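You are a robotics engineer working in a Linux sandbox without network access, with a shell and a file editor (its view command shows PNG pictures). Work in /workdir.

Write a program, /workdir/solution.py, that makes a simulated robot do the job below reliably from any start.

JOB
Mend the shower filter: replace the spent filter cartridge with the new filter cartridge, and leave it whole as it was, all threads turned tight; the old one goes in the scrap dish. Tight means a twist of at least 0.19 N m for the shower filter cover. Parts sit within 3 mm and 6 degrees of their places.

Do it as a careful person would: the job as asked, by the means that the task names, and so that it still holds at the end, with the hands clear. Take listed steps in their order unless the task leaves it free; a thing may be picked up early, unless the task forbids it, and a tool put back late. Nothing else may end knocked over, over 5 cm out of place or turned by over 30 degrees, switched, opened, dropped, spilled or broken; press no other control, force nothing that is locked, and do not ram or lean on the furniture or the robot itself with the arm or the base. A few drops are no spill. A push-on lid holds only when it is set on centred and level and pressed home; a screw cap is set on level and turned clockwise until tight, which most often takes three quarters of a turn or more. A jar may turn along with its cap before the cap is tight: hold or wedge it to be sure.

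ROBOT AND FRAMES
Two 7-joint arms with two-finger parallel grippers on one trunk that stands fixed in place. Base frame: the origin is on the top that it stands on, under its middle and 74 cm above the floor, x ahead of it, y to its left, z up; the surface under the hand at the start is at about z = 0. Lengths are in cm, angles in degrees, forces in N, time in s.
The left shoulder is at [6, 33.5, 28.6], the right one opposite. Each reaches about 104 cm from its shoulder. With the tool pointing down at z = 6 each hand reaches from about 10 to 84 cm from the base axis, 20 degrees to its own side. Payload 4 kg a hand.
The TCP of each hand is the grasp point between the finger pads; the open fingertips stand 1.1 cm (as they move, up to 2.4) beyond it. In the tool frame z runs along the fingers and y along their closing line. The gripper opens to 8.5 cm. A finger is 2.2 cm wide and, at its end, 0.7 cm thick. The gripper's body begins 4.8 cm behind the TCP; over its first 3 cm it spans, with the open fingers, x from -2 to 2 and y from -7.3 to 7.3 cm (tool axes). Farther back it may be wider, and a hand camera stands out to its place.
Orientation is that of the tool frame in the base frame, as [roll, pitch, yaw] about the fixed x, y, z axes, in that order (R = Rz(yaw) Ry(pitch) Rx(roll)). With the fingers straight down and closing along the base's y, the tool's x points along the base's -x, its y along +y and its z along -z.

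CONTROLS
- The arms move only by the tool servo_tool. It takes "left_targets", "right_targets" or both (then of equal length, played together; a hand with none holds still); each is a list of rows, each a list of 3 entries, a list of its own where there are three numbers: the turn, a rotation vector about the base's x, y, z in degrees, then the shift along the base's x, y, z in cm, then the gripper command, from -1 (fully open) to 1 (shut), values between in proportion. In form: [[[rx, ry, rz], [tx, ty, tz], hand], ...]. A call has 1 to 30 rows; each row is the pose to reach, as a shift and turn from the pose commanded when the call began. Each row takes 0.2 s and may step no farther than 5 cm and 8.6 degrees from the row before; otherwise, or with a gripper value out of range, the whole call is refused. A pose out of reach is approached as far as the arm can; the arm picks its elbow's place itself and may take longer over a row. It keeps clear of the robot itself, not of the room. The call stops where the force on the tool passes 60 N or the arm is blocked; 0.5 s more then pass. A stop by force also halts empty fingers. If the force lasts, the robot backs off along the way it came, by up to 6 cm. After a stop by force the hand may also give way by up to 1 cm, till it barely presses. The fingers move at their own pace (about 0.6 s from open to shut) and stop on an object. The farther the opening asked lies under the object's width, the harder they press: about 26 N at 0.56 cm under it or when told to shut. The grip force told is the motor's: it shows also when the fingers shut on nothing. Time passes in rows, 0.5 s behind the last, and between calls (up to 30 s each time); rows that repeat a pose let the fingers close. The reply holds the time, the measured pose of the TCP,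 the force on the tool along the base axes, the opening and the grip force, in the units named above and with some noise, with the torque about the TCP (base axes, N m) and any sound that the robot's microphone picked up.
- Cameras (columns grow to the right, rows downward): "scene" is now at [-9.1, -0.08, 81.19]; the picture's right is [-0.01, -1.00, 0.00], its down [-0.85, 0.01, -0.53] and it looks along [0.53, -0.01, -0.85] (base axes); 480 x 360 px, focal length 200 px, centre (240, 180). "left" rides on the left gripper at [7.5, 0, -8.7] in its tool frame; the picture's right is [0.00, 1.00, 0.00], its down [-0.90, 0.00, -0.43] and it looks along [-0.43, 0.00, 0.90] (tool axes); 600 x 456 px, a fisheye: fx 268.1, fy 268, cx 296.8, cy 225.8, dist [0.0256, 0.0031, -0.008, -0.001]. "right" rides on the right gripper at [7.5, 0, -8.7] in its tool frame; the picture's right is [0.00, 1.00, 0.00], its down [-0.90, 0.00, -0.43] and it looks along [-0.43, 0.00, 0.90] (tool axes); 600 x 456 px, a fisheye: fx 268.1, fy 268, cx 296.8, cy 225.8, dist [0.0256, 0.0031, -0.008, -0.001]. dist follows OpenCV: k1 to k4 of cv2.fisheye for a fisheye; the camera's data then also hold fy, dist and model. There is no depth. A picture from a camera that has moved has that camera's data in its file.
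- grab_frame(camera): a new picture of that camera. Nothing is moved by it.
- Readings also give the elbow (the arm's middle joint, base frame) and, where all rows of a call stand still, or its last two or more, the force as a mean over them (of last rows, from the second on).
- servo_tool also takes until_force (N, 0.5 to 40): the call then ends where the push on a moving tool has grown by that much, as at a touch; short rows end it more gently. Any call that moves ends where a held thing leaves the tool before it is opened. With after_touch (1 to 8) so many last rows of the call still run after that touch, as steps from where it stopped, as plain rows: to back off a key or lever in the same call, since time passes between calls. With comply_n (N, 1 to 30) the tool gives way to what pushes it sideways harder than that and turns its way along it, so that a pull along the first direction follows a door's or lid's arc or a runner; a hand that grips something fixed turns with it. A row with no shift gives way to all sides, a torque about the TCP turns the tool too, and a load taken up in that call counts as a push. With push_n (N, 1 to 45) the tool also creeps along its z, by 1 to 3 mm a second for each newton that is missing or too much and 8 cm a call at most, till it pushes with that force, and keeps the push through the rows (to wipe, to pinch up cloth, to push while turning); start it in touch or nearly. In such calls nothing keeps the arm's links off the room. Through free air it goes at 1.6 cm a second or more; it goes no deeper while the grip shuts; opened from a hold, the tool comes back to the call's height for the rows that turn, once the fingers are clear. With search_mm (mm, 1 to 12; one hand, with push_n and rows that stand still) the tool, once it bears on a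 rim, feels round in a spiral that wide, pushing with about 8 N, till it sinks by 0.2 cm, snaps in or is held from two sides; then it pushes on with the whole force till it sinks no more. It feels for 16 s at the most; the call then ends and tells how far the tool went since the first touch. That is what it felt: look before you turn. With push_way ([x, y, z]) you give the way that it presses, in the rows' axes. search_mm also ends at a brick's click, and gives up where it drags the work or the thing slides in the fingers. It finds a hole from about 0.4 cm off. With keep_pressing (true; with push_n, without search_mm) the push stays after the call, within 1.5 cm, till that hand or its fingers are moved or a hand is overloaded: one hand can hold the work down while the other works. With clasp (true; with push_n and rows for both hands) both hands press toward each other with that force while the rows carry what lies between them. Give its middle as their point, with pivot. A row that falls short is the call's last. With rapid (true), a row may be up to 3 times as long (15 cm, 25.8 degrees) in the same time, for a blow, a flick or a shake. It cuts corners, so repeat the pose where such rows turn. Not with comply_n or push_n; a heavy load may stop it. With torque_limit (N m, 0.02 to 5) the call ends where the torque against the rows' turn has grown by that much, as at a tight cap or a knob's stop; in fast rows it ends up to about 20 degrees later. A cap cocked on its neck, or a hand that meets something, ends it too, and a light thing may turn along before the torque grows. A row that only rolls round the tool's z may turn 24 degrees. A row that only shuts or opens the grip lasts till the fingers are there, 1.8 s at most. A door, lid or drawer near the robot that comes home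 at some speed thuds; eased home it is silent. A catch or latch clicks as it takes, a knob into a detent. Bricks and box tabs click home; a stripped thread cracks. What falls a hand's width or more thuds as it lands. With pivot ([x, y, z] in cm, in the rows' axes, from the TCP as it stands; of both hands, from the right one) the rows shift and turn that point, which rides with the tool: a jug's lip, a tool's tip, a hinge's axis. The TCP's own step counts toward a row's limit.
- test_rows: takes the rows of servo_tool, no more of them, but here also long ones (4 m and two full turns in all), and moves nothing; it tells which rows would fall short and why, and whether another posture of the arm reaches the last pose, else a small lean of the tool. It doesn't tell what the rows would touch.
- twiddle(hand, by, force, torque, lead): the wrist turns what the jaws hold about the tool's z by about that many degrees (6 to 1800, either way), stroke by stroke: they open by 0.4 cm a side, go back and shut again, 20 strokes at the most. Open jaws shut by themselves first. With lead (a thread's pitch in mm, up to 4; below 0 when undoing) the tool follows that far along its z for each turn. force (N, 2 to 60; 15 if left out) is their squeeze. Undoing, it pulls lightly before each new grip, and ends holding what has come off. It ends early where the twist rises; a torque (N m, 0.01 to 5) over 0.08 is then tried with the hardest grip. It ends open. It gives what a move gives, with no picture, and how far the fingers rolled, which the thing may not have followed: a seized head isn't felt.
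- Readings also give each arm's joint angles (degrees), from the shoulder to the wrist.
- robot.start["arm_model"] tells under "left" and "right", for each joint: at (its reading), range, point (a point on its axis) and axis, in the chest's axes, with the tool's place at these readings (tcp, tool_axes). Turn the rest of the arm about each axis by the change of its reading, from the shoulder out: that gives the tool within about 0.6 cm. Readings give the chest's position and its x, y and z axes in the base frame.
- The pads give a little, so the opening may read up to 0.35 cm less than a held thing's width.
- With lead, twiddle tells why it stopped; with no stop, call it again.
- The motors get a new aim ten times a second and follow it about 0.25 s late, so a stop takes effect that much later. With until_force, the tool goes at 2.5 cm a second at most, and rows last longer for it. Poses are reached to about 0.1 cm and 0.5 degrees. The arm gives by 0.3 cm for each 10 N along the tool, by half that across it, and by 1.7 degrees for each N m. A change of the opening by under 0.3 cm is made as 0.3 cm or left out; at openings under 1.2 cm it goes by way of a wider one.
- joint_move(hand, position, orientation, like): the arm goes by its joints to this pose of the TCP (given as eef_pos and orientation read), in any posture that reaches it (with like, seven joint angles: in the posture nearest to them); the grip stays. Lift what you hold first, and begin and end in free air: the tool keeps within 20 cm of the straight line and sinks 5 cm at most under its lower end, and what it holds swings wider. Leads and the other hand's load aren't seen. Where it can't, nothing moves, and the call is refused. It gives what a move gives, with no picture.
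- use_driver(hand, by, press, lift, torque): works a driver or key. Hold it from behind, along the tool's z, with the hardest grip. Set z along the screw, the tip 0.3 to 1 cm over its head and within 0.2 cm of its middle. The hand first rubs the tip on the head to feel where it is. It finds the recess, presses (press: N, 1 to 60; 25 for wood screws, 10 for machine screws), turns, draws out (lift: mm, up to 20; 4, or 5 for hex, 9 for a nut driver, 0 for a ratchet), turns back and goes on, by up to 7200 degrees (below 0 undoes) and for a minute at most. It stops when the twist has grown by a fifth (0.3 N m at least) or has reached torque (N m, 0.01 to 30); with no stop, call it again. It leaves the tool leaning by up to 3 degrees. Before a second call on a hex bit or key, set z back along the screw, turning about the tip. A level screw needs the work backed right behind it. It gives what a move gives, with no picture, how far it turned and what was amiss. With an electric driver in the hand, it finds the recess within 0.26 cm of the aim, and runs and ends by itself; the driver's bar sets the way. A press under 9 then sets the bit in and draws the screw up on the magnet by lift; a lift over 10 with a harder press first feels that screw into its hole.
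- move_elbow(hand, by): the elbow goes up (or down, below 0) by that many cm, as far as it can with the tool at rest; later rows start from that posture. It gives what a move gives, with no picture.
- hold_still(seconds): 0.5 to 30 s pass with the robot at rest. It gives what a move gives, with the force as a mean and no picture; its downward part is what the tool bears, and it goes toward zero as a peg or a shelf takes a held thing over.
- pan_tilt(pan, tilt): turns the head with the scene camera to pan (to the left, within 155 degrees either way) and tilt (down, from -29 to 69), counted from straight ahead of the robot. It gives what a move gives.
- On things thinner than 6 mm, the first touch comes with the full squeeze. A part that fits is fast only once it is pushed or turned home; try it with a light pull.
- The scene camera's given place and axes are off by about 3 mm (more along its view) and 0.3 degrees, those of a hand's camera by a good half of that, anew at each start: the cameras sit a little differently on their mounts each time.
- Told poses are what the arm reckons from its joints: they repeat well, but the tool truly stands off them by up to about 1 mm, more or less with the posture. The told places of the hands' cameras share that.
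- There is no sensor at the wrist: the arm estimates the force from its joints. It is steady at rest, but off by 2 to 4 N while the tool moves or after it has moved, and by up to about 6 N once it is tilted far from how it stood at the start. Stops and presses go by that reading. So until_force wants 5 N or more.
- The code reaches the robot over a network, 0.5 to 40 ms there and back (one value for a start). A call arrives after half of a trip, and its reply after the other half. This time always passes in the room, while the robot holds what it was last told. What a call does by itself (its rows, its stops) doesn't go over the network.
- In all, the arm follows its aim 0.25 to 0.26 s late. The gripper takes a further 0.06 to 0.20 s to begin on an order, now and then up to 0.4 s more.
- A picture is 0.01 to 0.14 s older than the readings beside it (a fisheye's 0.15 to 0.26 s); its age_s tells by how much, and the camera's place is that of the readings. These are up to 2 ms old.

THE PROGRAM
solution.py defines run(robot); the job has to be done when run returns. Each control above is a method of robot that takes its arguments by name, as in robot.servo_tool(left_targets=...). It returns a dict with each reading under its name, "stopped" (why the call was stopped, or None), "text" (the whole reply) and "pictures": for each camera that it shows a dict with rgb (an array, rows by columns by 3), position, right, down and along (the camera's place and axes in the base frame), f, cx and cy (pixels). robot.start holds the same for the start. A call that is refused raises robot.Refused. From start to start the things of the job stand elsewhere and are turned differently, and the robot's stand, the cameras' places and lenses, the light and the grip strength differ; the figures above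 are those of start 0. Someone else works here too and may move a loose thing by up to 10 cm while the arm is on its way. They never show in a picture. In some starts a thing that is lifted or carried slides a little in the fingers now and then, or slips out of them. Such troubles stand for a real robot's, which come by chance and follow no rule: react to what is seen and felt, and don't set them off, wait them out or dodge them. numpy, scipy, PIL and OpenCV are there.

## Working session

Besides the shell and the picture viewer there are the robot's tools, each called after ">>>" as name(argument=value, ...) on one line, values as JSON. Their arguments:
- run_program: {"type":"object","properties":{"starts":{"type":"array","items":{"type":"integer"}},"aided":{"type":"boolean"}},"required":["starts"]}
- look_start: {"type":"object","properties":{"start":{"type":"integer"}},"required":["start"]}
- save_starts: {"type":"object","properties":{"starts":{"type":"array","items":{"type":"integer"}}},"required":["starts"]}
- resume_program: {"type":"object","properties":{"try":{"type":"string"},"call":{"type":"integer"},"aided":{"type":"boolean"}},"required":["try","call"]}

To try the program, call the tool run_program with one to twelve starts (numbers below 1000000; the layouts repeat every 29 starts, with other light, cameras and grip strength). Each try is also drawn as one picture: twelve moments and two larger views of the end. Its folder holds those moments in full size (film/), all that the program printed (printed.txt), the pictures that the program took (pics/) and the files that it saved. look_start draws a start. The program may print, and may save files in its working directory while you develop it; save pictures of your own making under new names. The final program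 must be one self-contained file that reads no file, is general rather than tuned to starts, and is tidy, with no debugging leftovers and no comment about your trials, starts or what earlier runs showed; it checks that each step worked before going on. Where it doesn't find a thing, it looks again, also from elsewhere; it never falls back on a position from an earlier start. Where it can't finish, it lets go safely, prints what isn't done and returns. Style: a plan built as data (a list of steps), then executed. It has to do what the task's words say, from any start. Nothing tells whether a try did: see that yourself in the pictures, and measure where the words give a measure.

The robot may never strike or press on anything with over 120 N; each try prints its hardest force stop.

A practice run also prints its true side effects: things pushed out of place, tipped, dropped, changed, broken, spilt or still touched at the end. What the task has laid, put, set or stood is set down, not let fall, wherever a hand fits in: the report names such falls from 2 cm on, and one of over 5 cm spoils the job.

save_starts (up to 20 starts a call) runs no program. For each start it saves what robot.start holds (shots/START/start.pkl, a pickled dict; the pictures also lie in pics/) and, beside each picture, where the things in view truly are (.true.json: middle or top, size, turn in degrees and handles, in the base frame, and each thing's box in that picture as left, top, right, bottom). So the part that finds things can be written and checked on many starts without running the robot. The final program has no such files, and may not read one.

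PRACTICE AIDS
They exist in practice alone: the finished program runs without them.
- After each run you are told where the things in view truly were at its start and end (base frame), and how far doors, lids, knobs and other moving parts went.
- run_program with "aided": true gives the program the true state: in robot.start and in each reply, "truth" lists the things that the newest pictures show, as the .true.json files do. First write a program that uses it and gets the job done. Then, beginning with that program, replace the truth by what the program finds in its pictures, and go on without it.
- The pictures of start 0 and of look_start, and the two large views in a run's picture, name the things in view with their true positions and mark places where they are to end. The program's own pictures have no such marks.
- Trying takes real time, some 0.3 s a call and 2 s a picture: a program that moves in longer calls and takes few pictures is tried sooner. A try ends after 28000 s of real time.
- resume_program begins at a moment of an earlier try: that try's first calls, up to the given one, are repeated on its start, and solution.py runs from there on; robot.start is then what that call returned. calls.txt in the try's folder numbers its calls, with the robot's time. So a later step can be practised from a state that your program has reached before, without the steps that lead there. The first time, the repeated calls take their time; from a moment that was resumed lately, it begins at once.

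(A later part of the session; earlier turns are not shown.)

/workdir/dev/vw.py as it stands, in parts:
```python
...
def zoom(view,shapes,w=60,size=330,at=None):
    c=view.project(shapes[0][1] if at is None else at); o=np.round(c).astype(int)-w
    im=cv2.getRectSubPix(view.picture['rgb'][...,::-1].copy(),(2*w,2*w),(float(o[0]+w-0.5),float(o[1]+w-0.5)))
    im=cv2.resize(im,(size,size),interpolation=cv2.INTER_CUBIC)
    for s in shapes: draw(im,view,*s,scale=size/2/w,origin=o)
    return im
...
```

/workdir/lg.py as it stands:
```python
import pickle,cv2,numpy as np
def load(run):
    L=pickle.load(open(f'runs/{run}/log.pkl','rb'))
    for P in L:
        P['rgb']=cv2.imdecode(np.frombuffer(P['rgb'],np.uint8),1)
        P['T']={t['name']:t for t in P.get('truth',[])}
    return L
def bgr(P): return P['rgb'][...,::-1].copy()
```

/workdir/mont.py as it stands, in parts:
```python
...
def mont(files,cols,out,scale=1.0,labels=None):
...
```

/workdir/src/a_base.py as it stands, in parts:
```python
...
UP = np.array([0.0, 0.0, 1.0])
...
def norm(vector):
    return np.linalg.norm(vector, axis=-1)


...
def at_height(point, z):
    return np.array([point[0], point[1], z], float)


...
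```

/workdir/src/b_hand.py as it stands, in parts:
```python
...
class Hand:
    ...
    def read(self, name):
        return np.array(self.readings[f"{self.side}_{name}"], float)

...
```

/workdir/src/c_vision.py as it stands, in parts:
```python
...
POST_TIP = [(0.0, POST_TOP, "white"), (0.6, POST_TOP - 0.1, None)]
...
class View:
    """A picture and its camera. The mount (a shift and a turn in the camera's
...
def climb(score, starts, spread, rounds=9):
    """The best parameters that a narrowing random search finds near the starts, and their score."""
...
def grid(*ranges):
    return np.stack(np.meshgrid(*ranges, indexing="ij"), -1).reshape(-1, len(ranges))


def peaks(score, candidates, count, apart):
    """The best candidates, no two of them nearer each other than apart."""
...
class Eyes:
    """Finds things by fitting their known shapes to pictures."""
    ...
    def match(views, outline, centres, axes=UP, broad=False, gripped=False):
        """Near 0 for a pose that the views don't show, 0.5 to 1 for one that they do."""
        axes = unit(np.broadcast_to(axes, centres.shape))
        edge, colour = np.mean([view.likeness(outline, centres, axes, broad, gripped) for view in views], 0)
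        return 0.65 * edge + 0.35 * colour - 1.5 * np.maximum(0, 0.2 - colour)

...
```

>>> run_program(starts=[2,5,10], aided=true)

```text
start 2: the program ran to its end; ended at 1179 s after 775 calls; force stops 0; side effects: none; picture: runs/048_start2/film.png
truly, at the start (base frame, cm): new filter cartridge middle [42.5, -2.0, 2.4], turned -175.0 degrees; shower filter cover middle [25.4, -9.8, 6.8], turned 45.0 degrees; scrap top [54.7, 20.3, 1.3], turned 45.0 degrees; shower filter leaflet middle [24.8, 25.8, 13.3], turned 52.0 degrees; scrap dish middle [54.7, 20.3, 2.2], turned 45.0 degrees; shower filter work board middle [36.4, 4.6, 0.9], turned 45.0 degrees; shower filter base middle [25.4, -9.8, 4.8], turned 45.0 degrees
truly, at the end (base frame, cm): new filter cartridge middle [43.6, -1.2, 2.0], turned 161.0 degrees; steel sediment screen middle [43.1, 6.2, 1.4], turned 31.0 degrees; filter seal middle [40.4, 13.7, 1.4], turned 51.0 degrees; shower filter cover middle [31.2, 4.3, 5.0], turned 103.0 degrees; spent filter cartridge middle [56.5, 21.6, 3.3], turned 34.0 degrees; scrap top [56.4, 22.1, 1.3], turned 45.0 degrees; shower filter base middle [27.3, -8.2, 5.2], turned 45.0 degrees; shower filter work board middle [38.3, 6.4, 0.9], turned 45.0 degrees; shower filter leaflet middle [24.8, 25.8, 13.3], turned 52.0 degrees
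pull the seal off and put it aside: the fingers did not close on the seal
pull the seal off and put it aside: the fingers did not close on the seal
pull the seal off and put it aside: the filter does not look as it should
take the screen off and put it aside: the filter does not look as it should
The filter has its new cartridge and is tight; the spent one is in the dish.

start 5: the program ran to its end; ended at 861 s after 566 calls; force stops 0; side effects: none; picture: runs/048_start5/film.png
truly, at the start (base frame, cm): new filter cartridge middle [35.2, -3.1, 2.9], turned 161.0 degrees; shower filter cover middle [39.9, -19.0, 6.8], turned 90.0 degrees; scrap top [39.3, 23.0, 1.3], turned 90.0 degrees; scrap dish middle [39.3, 23.0, 2.2], turned 90.0 degrees; shower filter work board middle [37.5, -1.0, 0.9], turned 90.0 degrees; shower filter leaflet middle [16.0, 3.9, 13.3], turned 91.0 degrees; shower filter base middle [39.9, -19.0, 4.8], turned 90.0 degrees
truly, at the end (base frame, cm): new filter cartridge middle [35.3, -3.3, 2.9], turned 161.0 degrees; steel sediment screen middle [39.4, 5.8, 1.4], turned 128.0 degrees; filter seal middle [41.1, -7.7, 1.4], turned 140.0 degrees; shower filter cover middle [39.4, -31.6, 5.0], turned 121.0 degrees; spent filter cartridge middle [39.7, 22.5, 3.3], turned 154.0 degrees; scrap top [39.4, 22.8, 1.3], turned 90.0 degrees; shower filter base middle [40.0, -19.2, 4.8], turned 90.0 degrees; shower filter work board middle [37.6, -1.3, 0.9], turned 90.0 degrees; shower filter leaflet middle [16.0, 3.9, 13.3], turned 91.0 degrees
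The filter has its new cartridge and is tight; the spent one is in the dish.

start 10: the program ran to its end; ended at 966 s after 629 calls; force stops 0; side effects: none; picture: runs/048_start10/film.png
truly, at the start (base frame, cm): new filter cartridge middle [28.1, 1.9, 2.9], turned 37.0 degrees; shower filter cover middle [25.1, 24.0, 6.8], turned -90.0 degrees; scrap top [25.7, -18.0, 1.3], turned -90.0 degrees; shower filter leaflet middle [50.5, 1.5, 13.3], turned -103.0 degrees; shower filter work board middle [27.5, 6.0, 0.9], turned -90.0 degrees; scrap dish middle [25.7, -18.0, 2.2], turned -90.0 degrees; shower filter base middle [25.1, 24.0, 4.8], turned -90.0 degrees
truly, at the end (base frame, cm): new filter cartridge middle [28.1, 1.7, 2.9], turned 37.0 degrees; steel sediment screen middle [24.0, -5.6, 1.4], turned 67.0 degrees; filter seal middle [31.2, -5.6, 1.4], turned -65.0 degrees; shower filter cover middle [31.2, 13.9, 5.0], turned -63.0 degrees; spent filter cartridge middle [25.5, -18.5, 3.3], turned 25.0 degrees; scrap top [25.7, -18.2, 1.3], turned -90.0 degrees; shower filter base middle [24.7, 24.3, 5.7], turned -92.0 degrees; shower filter work board middle [27.5, 5.8, 0.9], turned -90.0 degrees; shower filter leaflet middle [50.5, 1.5, 13.3], turned -103.0 degrees
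The filter has its new cartridge and is tight; the spent one is in the dish.
```

```bash
cd /workdir && for d in runs/048_*; do echo $d; grep "^TW\|^!!\|ok False" $d/trace.txt | cut -c1-170; done
```

```text
runs/048_start10
TW n3 way -180 far 0.48 ([25.1, 24.1, 5.3], 10, -91.0) jump 0.53 s 0.87 -> ([25.2, 24.1, 5.3], 10, -90.0)
TW    again ([25.1, 24.0, 4.8], 0, -90.0)
TW n3 way 0 far 0.59 ([25.1, 23.4, 5.7], 0, -90.0) jump 0.77 s 0.86 -> ([25.1, 24.1, 5.2], 9, -90.0)
TW    again ([25.1, 24.0, 4.8], 0, -90.0)
TW n3 way -90 far 0.56 ([25.0, 24.0, 5.3], 10, -91.0) jump 0.32 s 0.90 -> ([25.2, 24.0, 5.2], 9, -91.0)
TW    again ([25.2, 23.9, 4.8], 0, -90.0)
TW n3 way -180 far 0.39 ([25.1, 24.0, 5.3], 10, -90.0) jump 0.55 s 0.83 -> ([25.2, 24.0, 5.2], 10, -90.0)
TW    again ([25.1, 23.6, 5.2], 9, -90.0)
TW    again ([25.1, 24.0, 4.8], 0, -90.0)
TW n3 way 135 far 0.58 ([25.5, 24.5, 5.7], 0, -90.0) jump 0.53 s 0.87 -> ([24.7, 23.5, 5.6], 12, -89.0)
TW    again ([25.1, 23.9, 4.8], 0, -90.0)
TW n0 way -135 far 0.35 ([25.2, 23.6, 5.2], 9, -90.0) jump 0.18 s 0.63 -> ([25.2, 23.6, 5.2], 9, -91.0)
TW    again ([25.2, 23.7, 5.2], 9, -91.0)
TW    again ([25.3, 24.3, 5.3], 11, -90.0)
TW n0 way 0 far 0.30 ([25.3, 23.9, 5.3], 10, -90.0) jump 0.43 s 0.57 -> ([25.2, 24.2, 5.3], 10, -91.0)
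TW    again ([25.2, 24.2, 5.3], 10, -90.0)
TW    again ([25.3, 24.4, 5.3], 11, -90.0)
TW n0 way 0 far 0.38 ([25.3, 24.5, 5.7], 0, -90.0) jump 0.42 s 0.60 -> ([25.4, 24.7, 5.7], 0, -91.0)
TW    again ([25.1, 24.6, 5.7], 0, -90.0)
TW    again ([25.0, 24.5, 5.7], 0, -90.0)
TW n0 way 90 far 0.32 ([25.3, 24.6, 5.7], 0, -88.0) jump 0.24 s 0.61 -> ([24.7, 24.5, 5.7], 0, -86.0)
TW    again ([24.4, 24.5, 5.7], 0, -86.0)
TW    again ([24.1, 24.5, 5.7], 0, -86.0)
TW n0 way 90 far 0.33 ([24.4, 24.4, 5.7], 0, -86.0) jump 0.41 s 0.58 -> ([23.8, 24.4, 5.7], 0, -86.0)
TW    again ([24.3, 24.4, 5.7], 0, -89.0)
TW    again ([24.7, 24.3, 5.7], 0, -92.0)
!! 963.8 The filter has its new cartridge and is tight; the spent one is in the dish.
runs/048_start2
TW n3 way -90 far 0.45 ([25.6, -10.0, 5.3], 10, 46.0) jump 0.41 s 0.82 -> ([25.2, -9.7, 5.2], 9, 46.0)
TW    again ([25.3, -9.9, 4.8], 0, 45.0)
TW n3 way -180 far 0.47 ([25.3, -9.9, 5.3], 10, 46.0) jump 0.52 s 0.90 -> ([25.5, -9.8, 5.2], 9, 45.0)
TW    again ([25.4, -9.8, 4.8], 0, 45.0)
TW n3 way -90 far 0.36 ([25.6, -10.1, 5.7], 0, 45.0) jump 0.17 s 0.90 -> ([25.4, -10.1, 5.7], 0, 45.0)
TW    again ([25.2, -10.1, 5.3], 10, 45.0)
TW    again ([25.5, -9.7, 5.2], 9, 45.0)
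TW n3 way 90 far 0.40 ([25.5, -9.1, 5.7], 0, 44.0) jump 0.62 s 0.90 -> ([25.8, -9.4, 5.7], 0, 44.0)
TW    again ([25.5, -9.2, 5.7], 0, 44.0)
TW    again ([25.2, -9.0, 5.7], 0, 44.0)
TW n3 way 90 far 0.52 ([24.7, -8.6, 5.7], 0, 45.0) jump 0.74 s 0.91 -> ([24.9, -8.9, 5.7], 0, 44.0)
TW    again ([24.5, -8.7, 5.7], 0, 44.0)
TW    again ([24.7, -9.1, 5.3], 12, 44.0)
!! 492.8 pull the seal off and put it aside: the fingers did not close on the seal
!! 528.1 pull the seal off and put it aside: the fingers did not close on the seal
!! 563.2 pull the seal off and put it aside: the filter does not look as it should
!! 668.0 take the screen off and put it aside: the filter does not look as it should
TW n0 way -45 far 0.49 ([27.7, -8.3, 5.7], 0, 45.0) jump 0.40 s 0.70 -> ([26.9, -8.0, 5.2], 9, 46.0)
TW    again ([26.9, -8.1, 5.2], 9, 45.0)
TW    again ([27.0, -8.2, 5.2], 9, 45.0)
TW n0 way -45 far 0.60 ([28.0, -8.6, 5.7], 0, 44.0) jump 0.49 s 0.62 -> ([27.0, -8.2, 5.2], 9, 45.0)
TW    again ([27.3, -8.5, 5.3], 10, 45.0)
TW    again ([27.6, -8.7, 5.3], 11, 45.0)
TW n0 way 90 far 0.42 ([27.6, -9.0, 5.7], 0, 46.0) jump 0.53 s 0.62 -> ([27.8, -9.0, 5.7], 0, 47.0)
TW    again ([27.2, -8.4, 5.3], 10, 45.0)
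TW    again ([27.2, -8.4, 5.3], 10, 45.0)
TW n0 way 90 far 0.57 ([27.2, -8.2, 5.2], 9, 45.0) jump 0.96 s 0.54 -> ([27.2, -8.2, 5.2], 9, 46.0)
TW    again ([27.4, -8.1, 4.8], 0, 45.0)
TW n0 way -90 far 0.59 ([27.7, -8.4, 5.3], 10, 45.0) jump 0.62 s 0.54 -> ([27.3, -8.0, 5.2], 9, 46.0)
TW    again ([27.4, -8.1, 5.2], 10, 45.0)
TW    again ([27.3, -8.2, 5.2], 10, 45.0)
!! 1177.5 The filter has its new cartridge and is tight; the spent one is in the dish.
runs/048_start5
TW n3 way 0 far 0.44 ([39.9, -18.8, 5.3], 10, 89.0) jump 0.59 s 0.79 -> ([39.9, -18.8, 5.3], 10, 89.0)
TW    again ([39.9, -19.1, 4.8], 0, 90.0)
TW n3 way -180 far 0.34 ([39.9, -19.0, 5.2], 10, 90.0) jump 0.67 s 0.90 -> ([40.0, -19.0, 5.2], 9, 90.0)
TW    again ([39.9, -19.0, 4.8], 0, 90.0)
TW n3 way 45 far 0.52 ([39.5, -18.6, 5.7], 0, 90.0) jump 0.92 s 0.87 -> ([40.1, -19.0, 5.2], 9, 89.0)
TW    again ([40.0, -19.0, 4.8], 0, 90.0)
TW n3 way 0 far 0.33 ([40.0, -18.7, 5.7], 0, 90.0) jump 0.53 s 0.87 -> ([39.7, -19.0, 5.2], 9, 90.0)
TW    again ([39.9, -19.0, 4.8], 0, 90.0)
TW n3 way 0 far 0.31 ([39.9, -18.9, 5.3], 10, 90.0) jump 0.58 s 0.89 -> ([40.0, -18.9, 5.3], 10, 90.0)
TW    again ([39.9, -19.4, 5.2], 9, 90.0)
TW    again ([39.9, -19.0, 4.8], 0, 90.0)
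TW n0 way -90 far 0.47 ([40.0, -19.1, 5.2], 9, 89.0) jump 0.12 s 0.56 -> ([39.8, -19.1, 5.2], 9, 90.0)
TW    again ([39.8, -19.1, 5.2], 9, 90.0)
TW    again ([39.9, -19.1, 5.2], 9, 90.0)
TW n0 way -90 far 0.32 ([40.7, -18.8, 5.7], 0, 88.0) jump 0.45 s 0.59 -> ([40.3, -19.1, 5.7], 0, 85.0)
TW    again ([40.0, -19.3, 5.2], 9, 90.0)
TW    again ([40.0, -19.2, 5.2], 9, 90.0)
TW n0 way 0 far 0.48 ([40.0, -19.3, 4.8], 0, 90.0) jump 0.51 s 0.60 -> ([39.9, -19.3, 4.8], 0, 90.0)
TW n0 way 90 far 0.33 ([40.1, -19.2, 5.2], 9, 90.0) jump 0.64 s 0.62 -> ([40.0, -19.3, 4.8], 0, 90.0)
TW n0 way 135 far 0.44 ([39.7, -19.5, 5.7], 0, 90.0) jump 0.81 s 0.57 -> ([40.0, -19.0, 5.2], 9, 90.0)
TW    again ([40.0, -19.2, 4.8], 0, 90.0)
!! 858.8 The filter has its new cartridge and is tight; the spent one is in the dish.
```

```bash
cd /workdir && ls runs | tail -4 && sed -n '/def see_post/,/# ---- what the worker holds/p' src/e_job.py && cat > dev/tip.py <<'E'
exec(open('/workdir/dev/vw.py').read())
E=Eyes(None); ims=[]; lab=[]
def find_tip(view,near):
    def score(places):
        return E.match([view],POST_TIP,np.c_[places,0*places[:,0]])
    steps=np.arange(-1.3,1.31,0.1)
    place,best=climb(score,peaks(score,grid(near[0]+steps,near[1]+steps),3,0.4),(0.1,0.1))
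    return at_height(place,0),best
for run in ('048_start5','048_start10','048_start2'):
    L=load(run); k=0
    for n,P in enumerate(L):
        if P['tag']!='base_truth' or 'shower filter base' not in P['T']: continue
        t=P['T']['shower filter base']; v=View(P,P['mount']); c=at_height(t['centre'],0)
        tip,s=find_tip(v,c); k+=1
        if k%3==0 and len(ims)<24:
            ims.append(zoom(v,[(POST_TIP,tip,UP)],60,240,at=c+7*UP)); lab.append('n%d tilt %d off %.2f s %.2f'%(len(P['stack']),t['tilt'],norm(tip-c),s))
mont(ims,6,'v/a.png',1,lab)
E
python3 dev/tip.py
```

```text
047_start70
048_start10
048_start2
048_start5
    def see_post(self, first=None):
        """Update the post's place from whatever is topmost on it."""
        bench = self.bench
        for view in self.views(first):
            post, score = self.eyes.find_post([view], bench.topmost, bench.post, 1.0)
            if score > 0.42 and (self.askew or norm(post - bench.post) < 0.55):
                bench.post = post
                return
        self.askew = True
        raise Trouble("the filter does not look as it should")

    def reseat_base(self):
        """Pinch the post along and across the board: a base that hangs on the rim of its nest then drops back in."""
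        hand, bench = self.worker, self.bench
        if self.held:
            self.set_down(*self.free_spot())
        hand.opening = 7.0
        for turn in (0, 90):
            headings = hand.unwound(bench.direction + turn + np.array([0, 180]), bench.post)
            self.travel(self.best(np.array([self.above(bench.post, 13.5, heading) for heading in headings]), 7.0), rest=0)
            hand.settle(hand.at(6.8), step=1.5, until_force=15)
            hand.grip(0.0)
            hand.grip(7.0)
            hand.reach(hand.at(13.5), rest=2)
        self.see_post()
        self.askew = False

    def recover(self):
        """Put right what a trouble has left: a twisted arm, a part gone astray, a base knocked askew."""
        if self.bench and self.worker.twisted:
            self.rise(self.HIGH + 6)
            self.worker.straighten()
        if self.missing:
            self.find_missing(self.missing)
        if self.askew:
            self.reseat_base()

    def find_missing(self, part):
        """Look for a part that went astray: it may have fallen onto the post."""
        bench = self.bench
        self.rise(17.0)
        if norm((bench.loose[part].centre - bench.post)[:2]) < 8:
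            self.travel(self.above(bench.post, 17.0))
            views = [self.look()]
            with_it = self.eyes.find_post(views, part, bench.post, 0.3, POST_TOP - part.seat)[1]
            if with_it > max(0.3, self.eyes.find_post(views, bench.topmost, bench.post, 0.3)[1] - 0.1):
                del bench.loose[part]
                bench.stack.append(part)
                self.missing = None
                if part is not COVER:
                    self.press_home(part)
                return
        self.search(part)
        self.missing = None

    # ---- what the worker holds
```

View /workdir/v/a.png

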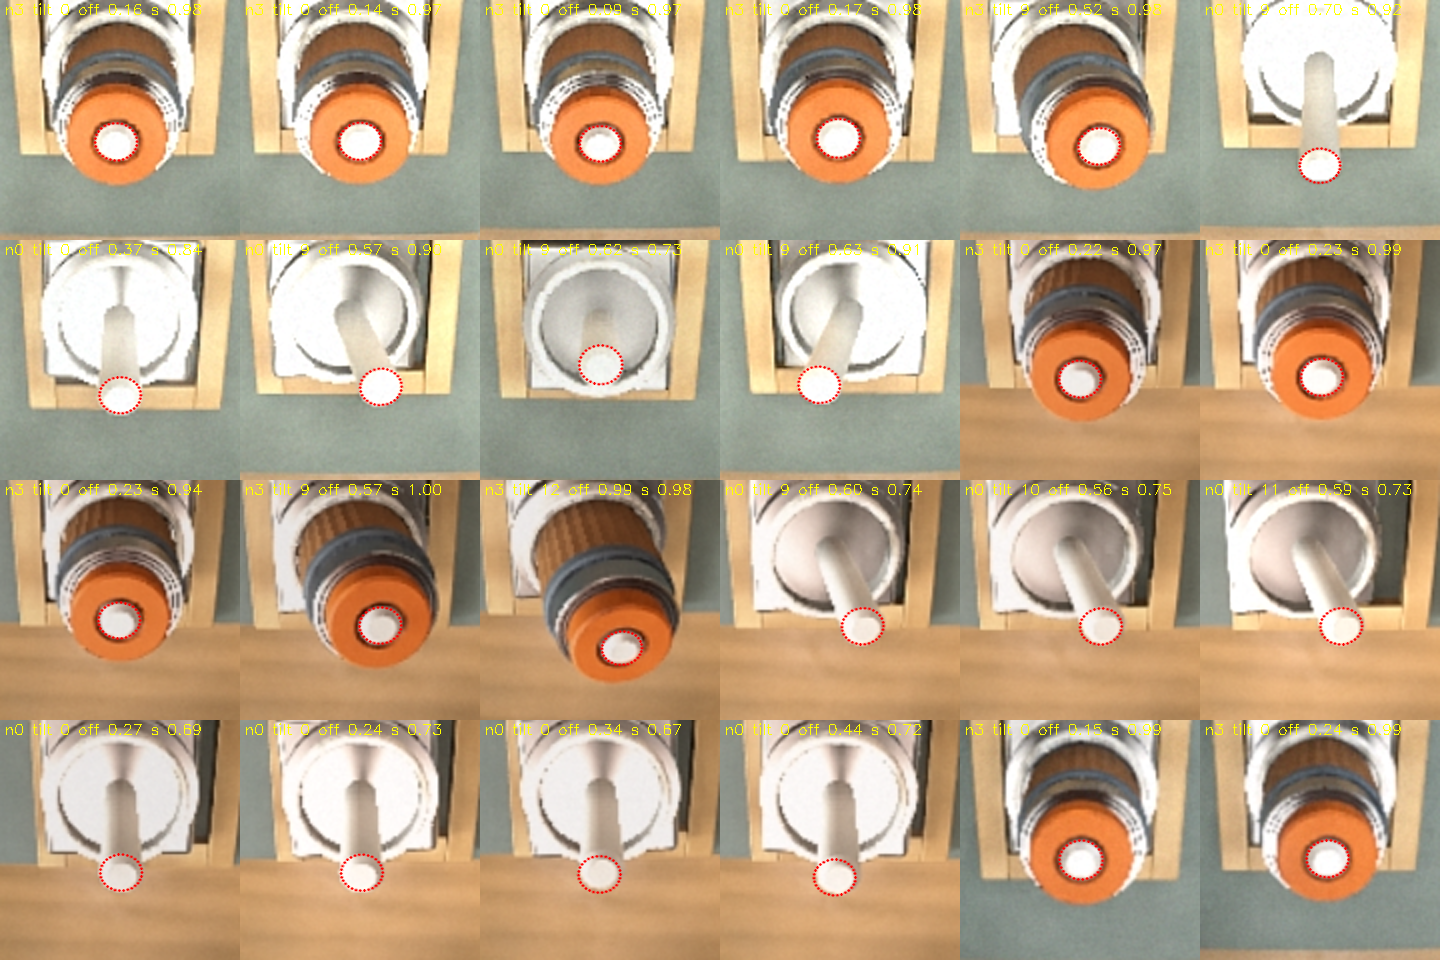

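```bash
cd /workdir && ls && cat build.sh && wc -l src/* && cat src/a_base* src/b_hand*
```

```text
__pycache__
build.sh
dev
lay2.py
layouts.py
lg.py
mont.py
pics
runs
shots
solution.py
src
start0
v
#!/bin/bash
# final | spy | test FILE
cd /workdir
S="src/a_base.py src/b_hand.py src/c_vision.py src/d_room.py src/e_job.py"
if [ "$1" = final ]; then cat $S > solution.py; fi
if [ "$1" = spy ]; then cat $S dev/spy.py > solution.py; fi
if [ "$1" = test ]; then cat $S dev/spy.py $2 > solution.py; fi
python3 -m py_compile solution.py && wc -l solution.py
  119 src/a_base.py
  221 src/b_hand.py
  386 src/c_vision.py
   95 src/d_room.py
  811 src/e_job.py
 1632 total
"""Replace the cartridge of the shower filter.

One hand, the worker, moves the parts. The other, the holder, keeps the loose
base down while a part is pulled off its post. Lengths are in cm, angles in
degrees and forces in N, in the robot's base frame unless said otherwise.
"""
from contextlib import suppress
from dataclasses import dataclass

import cv2
import numpy as np
from scipy.optimize import least_squares
from scipy.spatial.transform import Rotation

UP = np.array([0.0, 0.0, 1.0])

BOARD_LENGTH, BOARD_WIDTH, BOARD_TOP = 84.0, 14.0, 0.9
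NEST_ON_BOARD = (-18.0, -2.4)
NEST_TOP, FLANGE_RADIUS, POST_TOP = 1.8, 2.9, 8.7
DISH_FLOOR, DISH_RIM = 1.3, 3.4
LEAFLET_WIDTH, LEAFLET_DEPTH, LEAFLET_TOP, LEAFLET_SLOPE = 42.0, 19.3, 26.5, 1.73
THREAD_ANGLE, THREAD_RISE = 1080.0, 0.6


@dataclass(frozen=True)
class Part:
    """A round part: seat is the height of its foot in the filter, bite that of
    the fingertips above its foot when it is gripped, and squeeze the opening
    asked for then (a soft part has to stay round). A snug one has to be pushed
    down the post."""
    name: str
    radius: float
    height: float
    seat: float
    bite: float
    snug: bool = False
    squeeze: float = 0.0


COVER = Part("cover", 2.9, 8.2, 2.7, 2.7)
SEAL = Part("seal", 1.5, 0.9, 7.6, 0.15, True, 2.4)
SCREEN = Part("sediment screen", 1.9, 0.9, 6.7, 0.15)
SPENT = Part("spent cartridge", 2.1, 4.0, 2.7, 1.3, True)
NEW = Part("new cartridge", 2.1, 4.0, 2.7, 1.3, True)


@dataclass
class Pose:
    """The middle of a part and the direction from its foot to its top."""
    centre: np.ndarray
    axis: np.ndarray

    @property
    def tilt(self):
        return np.degrees(np.arccos(np.clip(self.axis[2], -1, 1)))


class Trouble(Exception):
    """A step did not work."""


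def wrap(angle):
    return (angle + 180.0) % 360.0 - 180.0


def norm(vector):
    return np.linalg.norm(vector, axis=-1)


def unit(vector):
    return vector / np.maximum(norm(vector), 1e-9)[..., None]


def level(angle):
    """The horizontal unit vector at this bearing."""
    angle = np.radians(angle)
    return np.stack([np.cos(angle), np.sin(angle), 0 * angle], -1)


def bearing(vector):
    return np.degrees(np.arctan2(vector[..., 1], vector[..., 0]))


def at_height(point, z):
    return np.array([point[0], point[1], z], float)


def upright(part, point, foot):
    return Pose(at_height(point, foot + part.height / 2), UP)


def rests(part):
    """The tilts at which a part can rest, and the heights of its middle at these.
    The cover also rests on its nipple and its shoulder, with its mouth up."""
    return np.transpose([(0, part.height / 2), (90, part.radius)] + [(137, 3.7)] * (part is COVER))


def tipped(direction, tilt):
    """The unit vector that leans from the vertical toward a bearing."""
    tilt = np.radians(tilt)[..., None]
    return np.sin(tilt) * level(direction) + np.cos(tilt) * UP


def pitch_of(pose):
    """How far a held part's top is tipped toward the camera; the pose is in the tool's axes."""
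    return np.degrees(np.arctan2(pose.axis[0], -pose.axis[2]))


def across(axis):
    """Two unit vectors at right angles to the axis and to each other."""
    first = unit(np.cross(axis, [0.6, 0.7, 0.39]))
    return first, np.cross(axis, first)


def rim_points(part, pose):
    """Points round both ends of a part."""
    first, second = across(pose.axis)
    circle = level(np.arange(0, 360, 30.0))[:, :2] @ np.array([first, second]) * part.radius
    return np.vstack([pose.centre + circle + end * part.height / 2 * pose.axis for end in (-1, 1)])


# ---------------------------------------------------------------- the hands

WRIST = 31.0                # from the TCP to the wrist
SPAN = (27.5, 72.5)         # how near to the shoulder the wrist can be, and how far from it


def stance(position, heading, lean=(0.0, 0.0)):
    """A tool pose: the TCP, the bearing of the camera's side with the fingers
    down (not wrapped, so it also tells how the wrist is wound), and a lean
    about the base's x and y."""
    return np.array([*position, heading, *lean[:2]], float)


def turn_of(stances):
    zero = np.zeros_like(stances[..., 3])
    lean = Rotation.from_rotvec(np.stack([stances[..., 4], stances[..., 5], zero], -1), degrees=True)
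    return lean * Rotation.from_euler("xz", np.stack([zero + 180, stances[..., 3]], -1), degrees=True)


def backed(stances, distance):
    """The stances drawn back along the tool's axis."""
    shift = -distance * turn_of(stances).apply(UP)
    return stances + np.concatenate([shift, 0 * shift], -1)


def wrist_of(stances):
    return backed(stances, WRIST)[..., :3]


def lean_to(direction, angle):
    """The lean that tips the wrist toward a horizontal direction."""
    return angle * np.cross(UP, direction)


def tip_reach(gap):
    """How far the fingertips stand beyond the TCP."""
    return 1.1 + 5.715 * (np.sqrt(1 - (gap / 11.43 - 0.103) ** 2) - 0.768)


def hand_outline(gap):
    """Balls (x, y, z, radius; tool frame) round the hand, its camera and the camera's view."""
    tip, side = tip_reach(gap), gap / 2
    finger = np.array([(0.7, side + 0.4, tip - 0.4, 0.4), (-0.7, side + 0.4, tip - 0.4, 0.4),
                       (0, side + 0.8, tip - 2.4, 1.2), (0, side + 1.8, tip - 4.6, 1.7),
                       (0, 5.3, -6.6, 2.0), (0, 2.0, -6.8, 2.0)])
    body = [(0, 0, -12, 4.2), (0, 0, -18, 5), (0, 0, -24, 5), (0, 0, -31, 5),
            (7.5, 0, -10, 2.5), (4.5, 0, -4.5, 0.8)]
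    return np.vstack([finger, finger * [1, -1, 1, 1], body])


PALM_AND_WRIST = np.r_[4, 5, 10:17]


class Hand:
    """One arm. It keeps the stance last commanded, since rows count from that."""

    def __init__(self, robot, side, readings):
        self.robot, self.side, self.readings = robot, side, readings
        model = robot.start["arm_model"][side]
        self.shoulder = np.add(robot.start["chest position"], model["point"][1])
        self.swing_sign, self.roll_sign = np.sign(model["axis"][0][2]), np.sign(model["axis"][6][2])
        self.opening = self.gap
        self.aim = stance(self.position, self.radial(self.position) + self.wound)
        self.sync()

    def read(self, name):
        return np.array(self.readings[f"{self.side}_{name}"], float)

    @property
    def position(self):
        return self.read("eef_pos")

    @property
    def turn(self):
        return Rotation.from_euler("xyz", self.read("orientation"), degrees=True)

    @property
    def gap(self):
        return float(self.read("finger_gap"))

    @property
    def wound(self):
        """How far the wrist's roll has taken the heading from the arm's own direction."""
        return self.roll_sign * self.read("joint angles")[6]

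    def radial(self, point):
        return bearing(point - self.shoulder)

    def sync(self):
        """Take the measured pose as the commanded one."""
        back = -self.turn.apply(UP)
        lean = lean_to(unit(back * [1, 1, 0]), np.degrees(np.arccos(min(1.0, back[2]))))
        ahead = (Rotation.from_rotvec(-lean, degrees=True) * self.turn).apply([1, 0, 0])
        self.aim = stance(self.position, self.aim[3] + wrap(bearing(ahead) - self.aim[3]), lean)

    @property
    def twisted(self):
        """Whether the upper arm is turned so far round that its joints may run into their limits."""
        return abs(self.read("joint angles")[2]) > 70

    def straighten(self):
        """In free air, bring the arm into the posture with its elbow up."""
        like = [self.swing_sign * self.radial(self.position), 20, 0, 90, 0, 75, self.roll_sign * self.wound]
        self.readings.update(self.robot.joint_move(hand=self.side, position=self.position.tolist(),
                                                   orientation=self.read("orientation").tolist(),
                                                   like=[float(angle) for angle in like]))
        self.aim[3] = self.radial(self.position) + self.wound
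        self.sync()

    def rows(self, stances):
        turns = (turn_of(stances) * turn_of(self.aim).inv()).as_rotvec(degrees=True)
        grip = float(np.clip(1 - self.opening / 4.25, -1, 1))
        return [[turn.tolist(), (q[:3] - self.aim[:3]).tolist(), grip] for turn, q in zip(turns, stances)]

    def line(self, corners, step, spin):
        """Stances at even steps from the present aim through the corners."""
        corners = np.vstack([self.aim, corners])
        change = np.diff(corners, axis=0)
        effort = np.maximum(norm(change[:, :3]) / step, (abs(change[:, 3]) + norm(change[:, 4:])) / spin)
        marks = np.r_[0, np.cumsum(effort + 1e-6)]
        stops = np.linspace(0, marks[-1], int(np.ceil(marks[-1])) + 1)[1:]
        return np.stack([np.interp(stops, marks, column) for column in corners.T], -1)

    def within_reach(self, stances):
        """The stances, shifted toward or away from the shoulder as far as the arm's length demands."""
        offset = wrist_of(stances) - self.shoulder
        span = norm(offset[..., :2])
        nearest, farthest = (np.sqrt(np.maximum(0, limit ** 2 - offset[..., 2] ** 2)) for limit in SPAN)
        shift = unit(offset * [1, 1, 0]) * (np.clip(span, nearest, farthest) - span)[..., None]
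        return stances + np.concatenate([shift, 0 * shift], -1)

    def go(self, corners, step=4.0, spin=8.0, rest=1, pressing=False, **options):
        """Move through the stances; False if the hand was stopped or fell short."""
        path = self.line(corners, step, spin)
        path = self.line(np.vstack([self.within_reach(path)[:-1], path[-1]]), step, spin)
        path = np.vstack([path] + [path[-1]] * rest)
        for part in np.array_split(path, -(-len(path) // 30)):
            reply = self.robot.servo_tool(**{f"{self.side}_targets": self.rows(part)}, **options)
            self.readings.update(reply)
            before, self.aim = self.aim, part[-1].copy()
            lag = norm(self.position - self.aim[:3])
            twist = np.degrees((self.turn * turn_of(self.aim).inv()).magnitude())
            if reply["stopped"] or (not pressing and (lag > 0.7 or twist > 5)):
                if abs(self.aim[3] - before[3]) > 90:
                    self.aim[3] = self.radial(self.position) + self.wound
                self.sync()
                return False
        return True

    def reach(self, corners, **options):
        if not self.go(corners, **options):
            raise Trouble(f"the {self.side} hand did not get where it was sent")

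    def shifted(self, shift, roll=0.0):
        return self.aim + stance(shift, roll)

    def at(self, z):
        return np.r_[self.aim[:2], z, self.aim[3:]]

    def settle(self, target, **options):
        """Reach the stance and take out what friction leaves of the error."""
        self.reach(target, **options)
        for _ in range(2):
            error = target[:3] - self.position
            if norm(error[:2]) < 0.05 and abs(error[2]) < 0.08:
                return
            self.reach(self.shifted(0.8 * error))

    def grip(self, opening):
        self.opening = opening
        self.go(self.aim, rest=0, pressing=True)

    def feel_down(self, lowest, expected):
        """Sink until something bears the hand; False if nothing does. A stop
        above the expected height is tried again, as the force reading drifts."""
        for _ in range(6):
            if self.go(self.at(lowest), step=0.35, rest=0, until_force=5):
                return False
            touch = self.position[2]
            if touch < expected + 0.25:
                return True
            self.go(self.at(touch - 0.4), pressing=True)
            if self.position[2] > touch - 0.13:
                self.go(self.at(touch), pressing=True)
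                return True
        return True

    def push_down(self, lowest, force):
        """Press on down to a height, with about this force at the most, and ease off again."""
        for _ in range(30):
            push = self.read("ft_force")[2]
            if self.position[2] < lowest + 0.1 or push > force or self.position[2] - self.aim[2] > 2.5:
                break
            sink = 0.7 if push < 20 and self.aim[2] > lowest + 0.2 else 0.3
            self.go(self.shifted(-sink * UP), step=0.35, rest=0, pressing=True)
        reached = self.position[2]
        self.go(self.at(reached), rest=0, pressing=True)
        return reached

    def strain(self, stances):
        """A cost that grows as stances near the limits of the arm's reach and the wrist's roll."""
        wrist = wrist_of(stances)
        span = norm(wrist - self.shoulder)
        roll = abs(stances[..., 3] - self.radial(wrist))
        return np.maximum(0, 29 - span) + np.maximum(0, span - 68.5) + np.maximum(0, roll - 135) / 10

    def unwound(self, heading, point):
        """The heading that points the same way with the wrist wound least."""
        radial = self.radial(point)
        return radial + wrap(heading - radial)

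    def lean_for(self, position):
        """The least lean with which the hand reaches a position from above."""
        outward = unit((position - self.shoulder) * [1, 1, 0])
        for angle in sorted(np.arange(-30.0, 31.0), key=abs):
            wrist = position + WRIST * (np.sin(np.radians(angle)) * outward + np.cos(np.radians(angle)) * UP)
            if SPAN[0] < norm(wrist - self.shoulder) < SPAN[1] - 2:
                return lean_to(outward, angle)
        return np.zeros(3)
```

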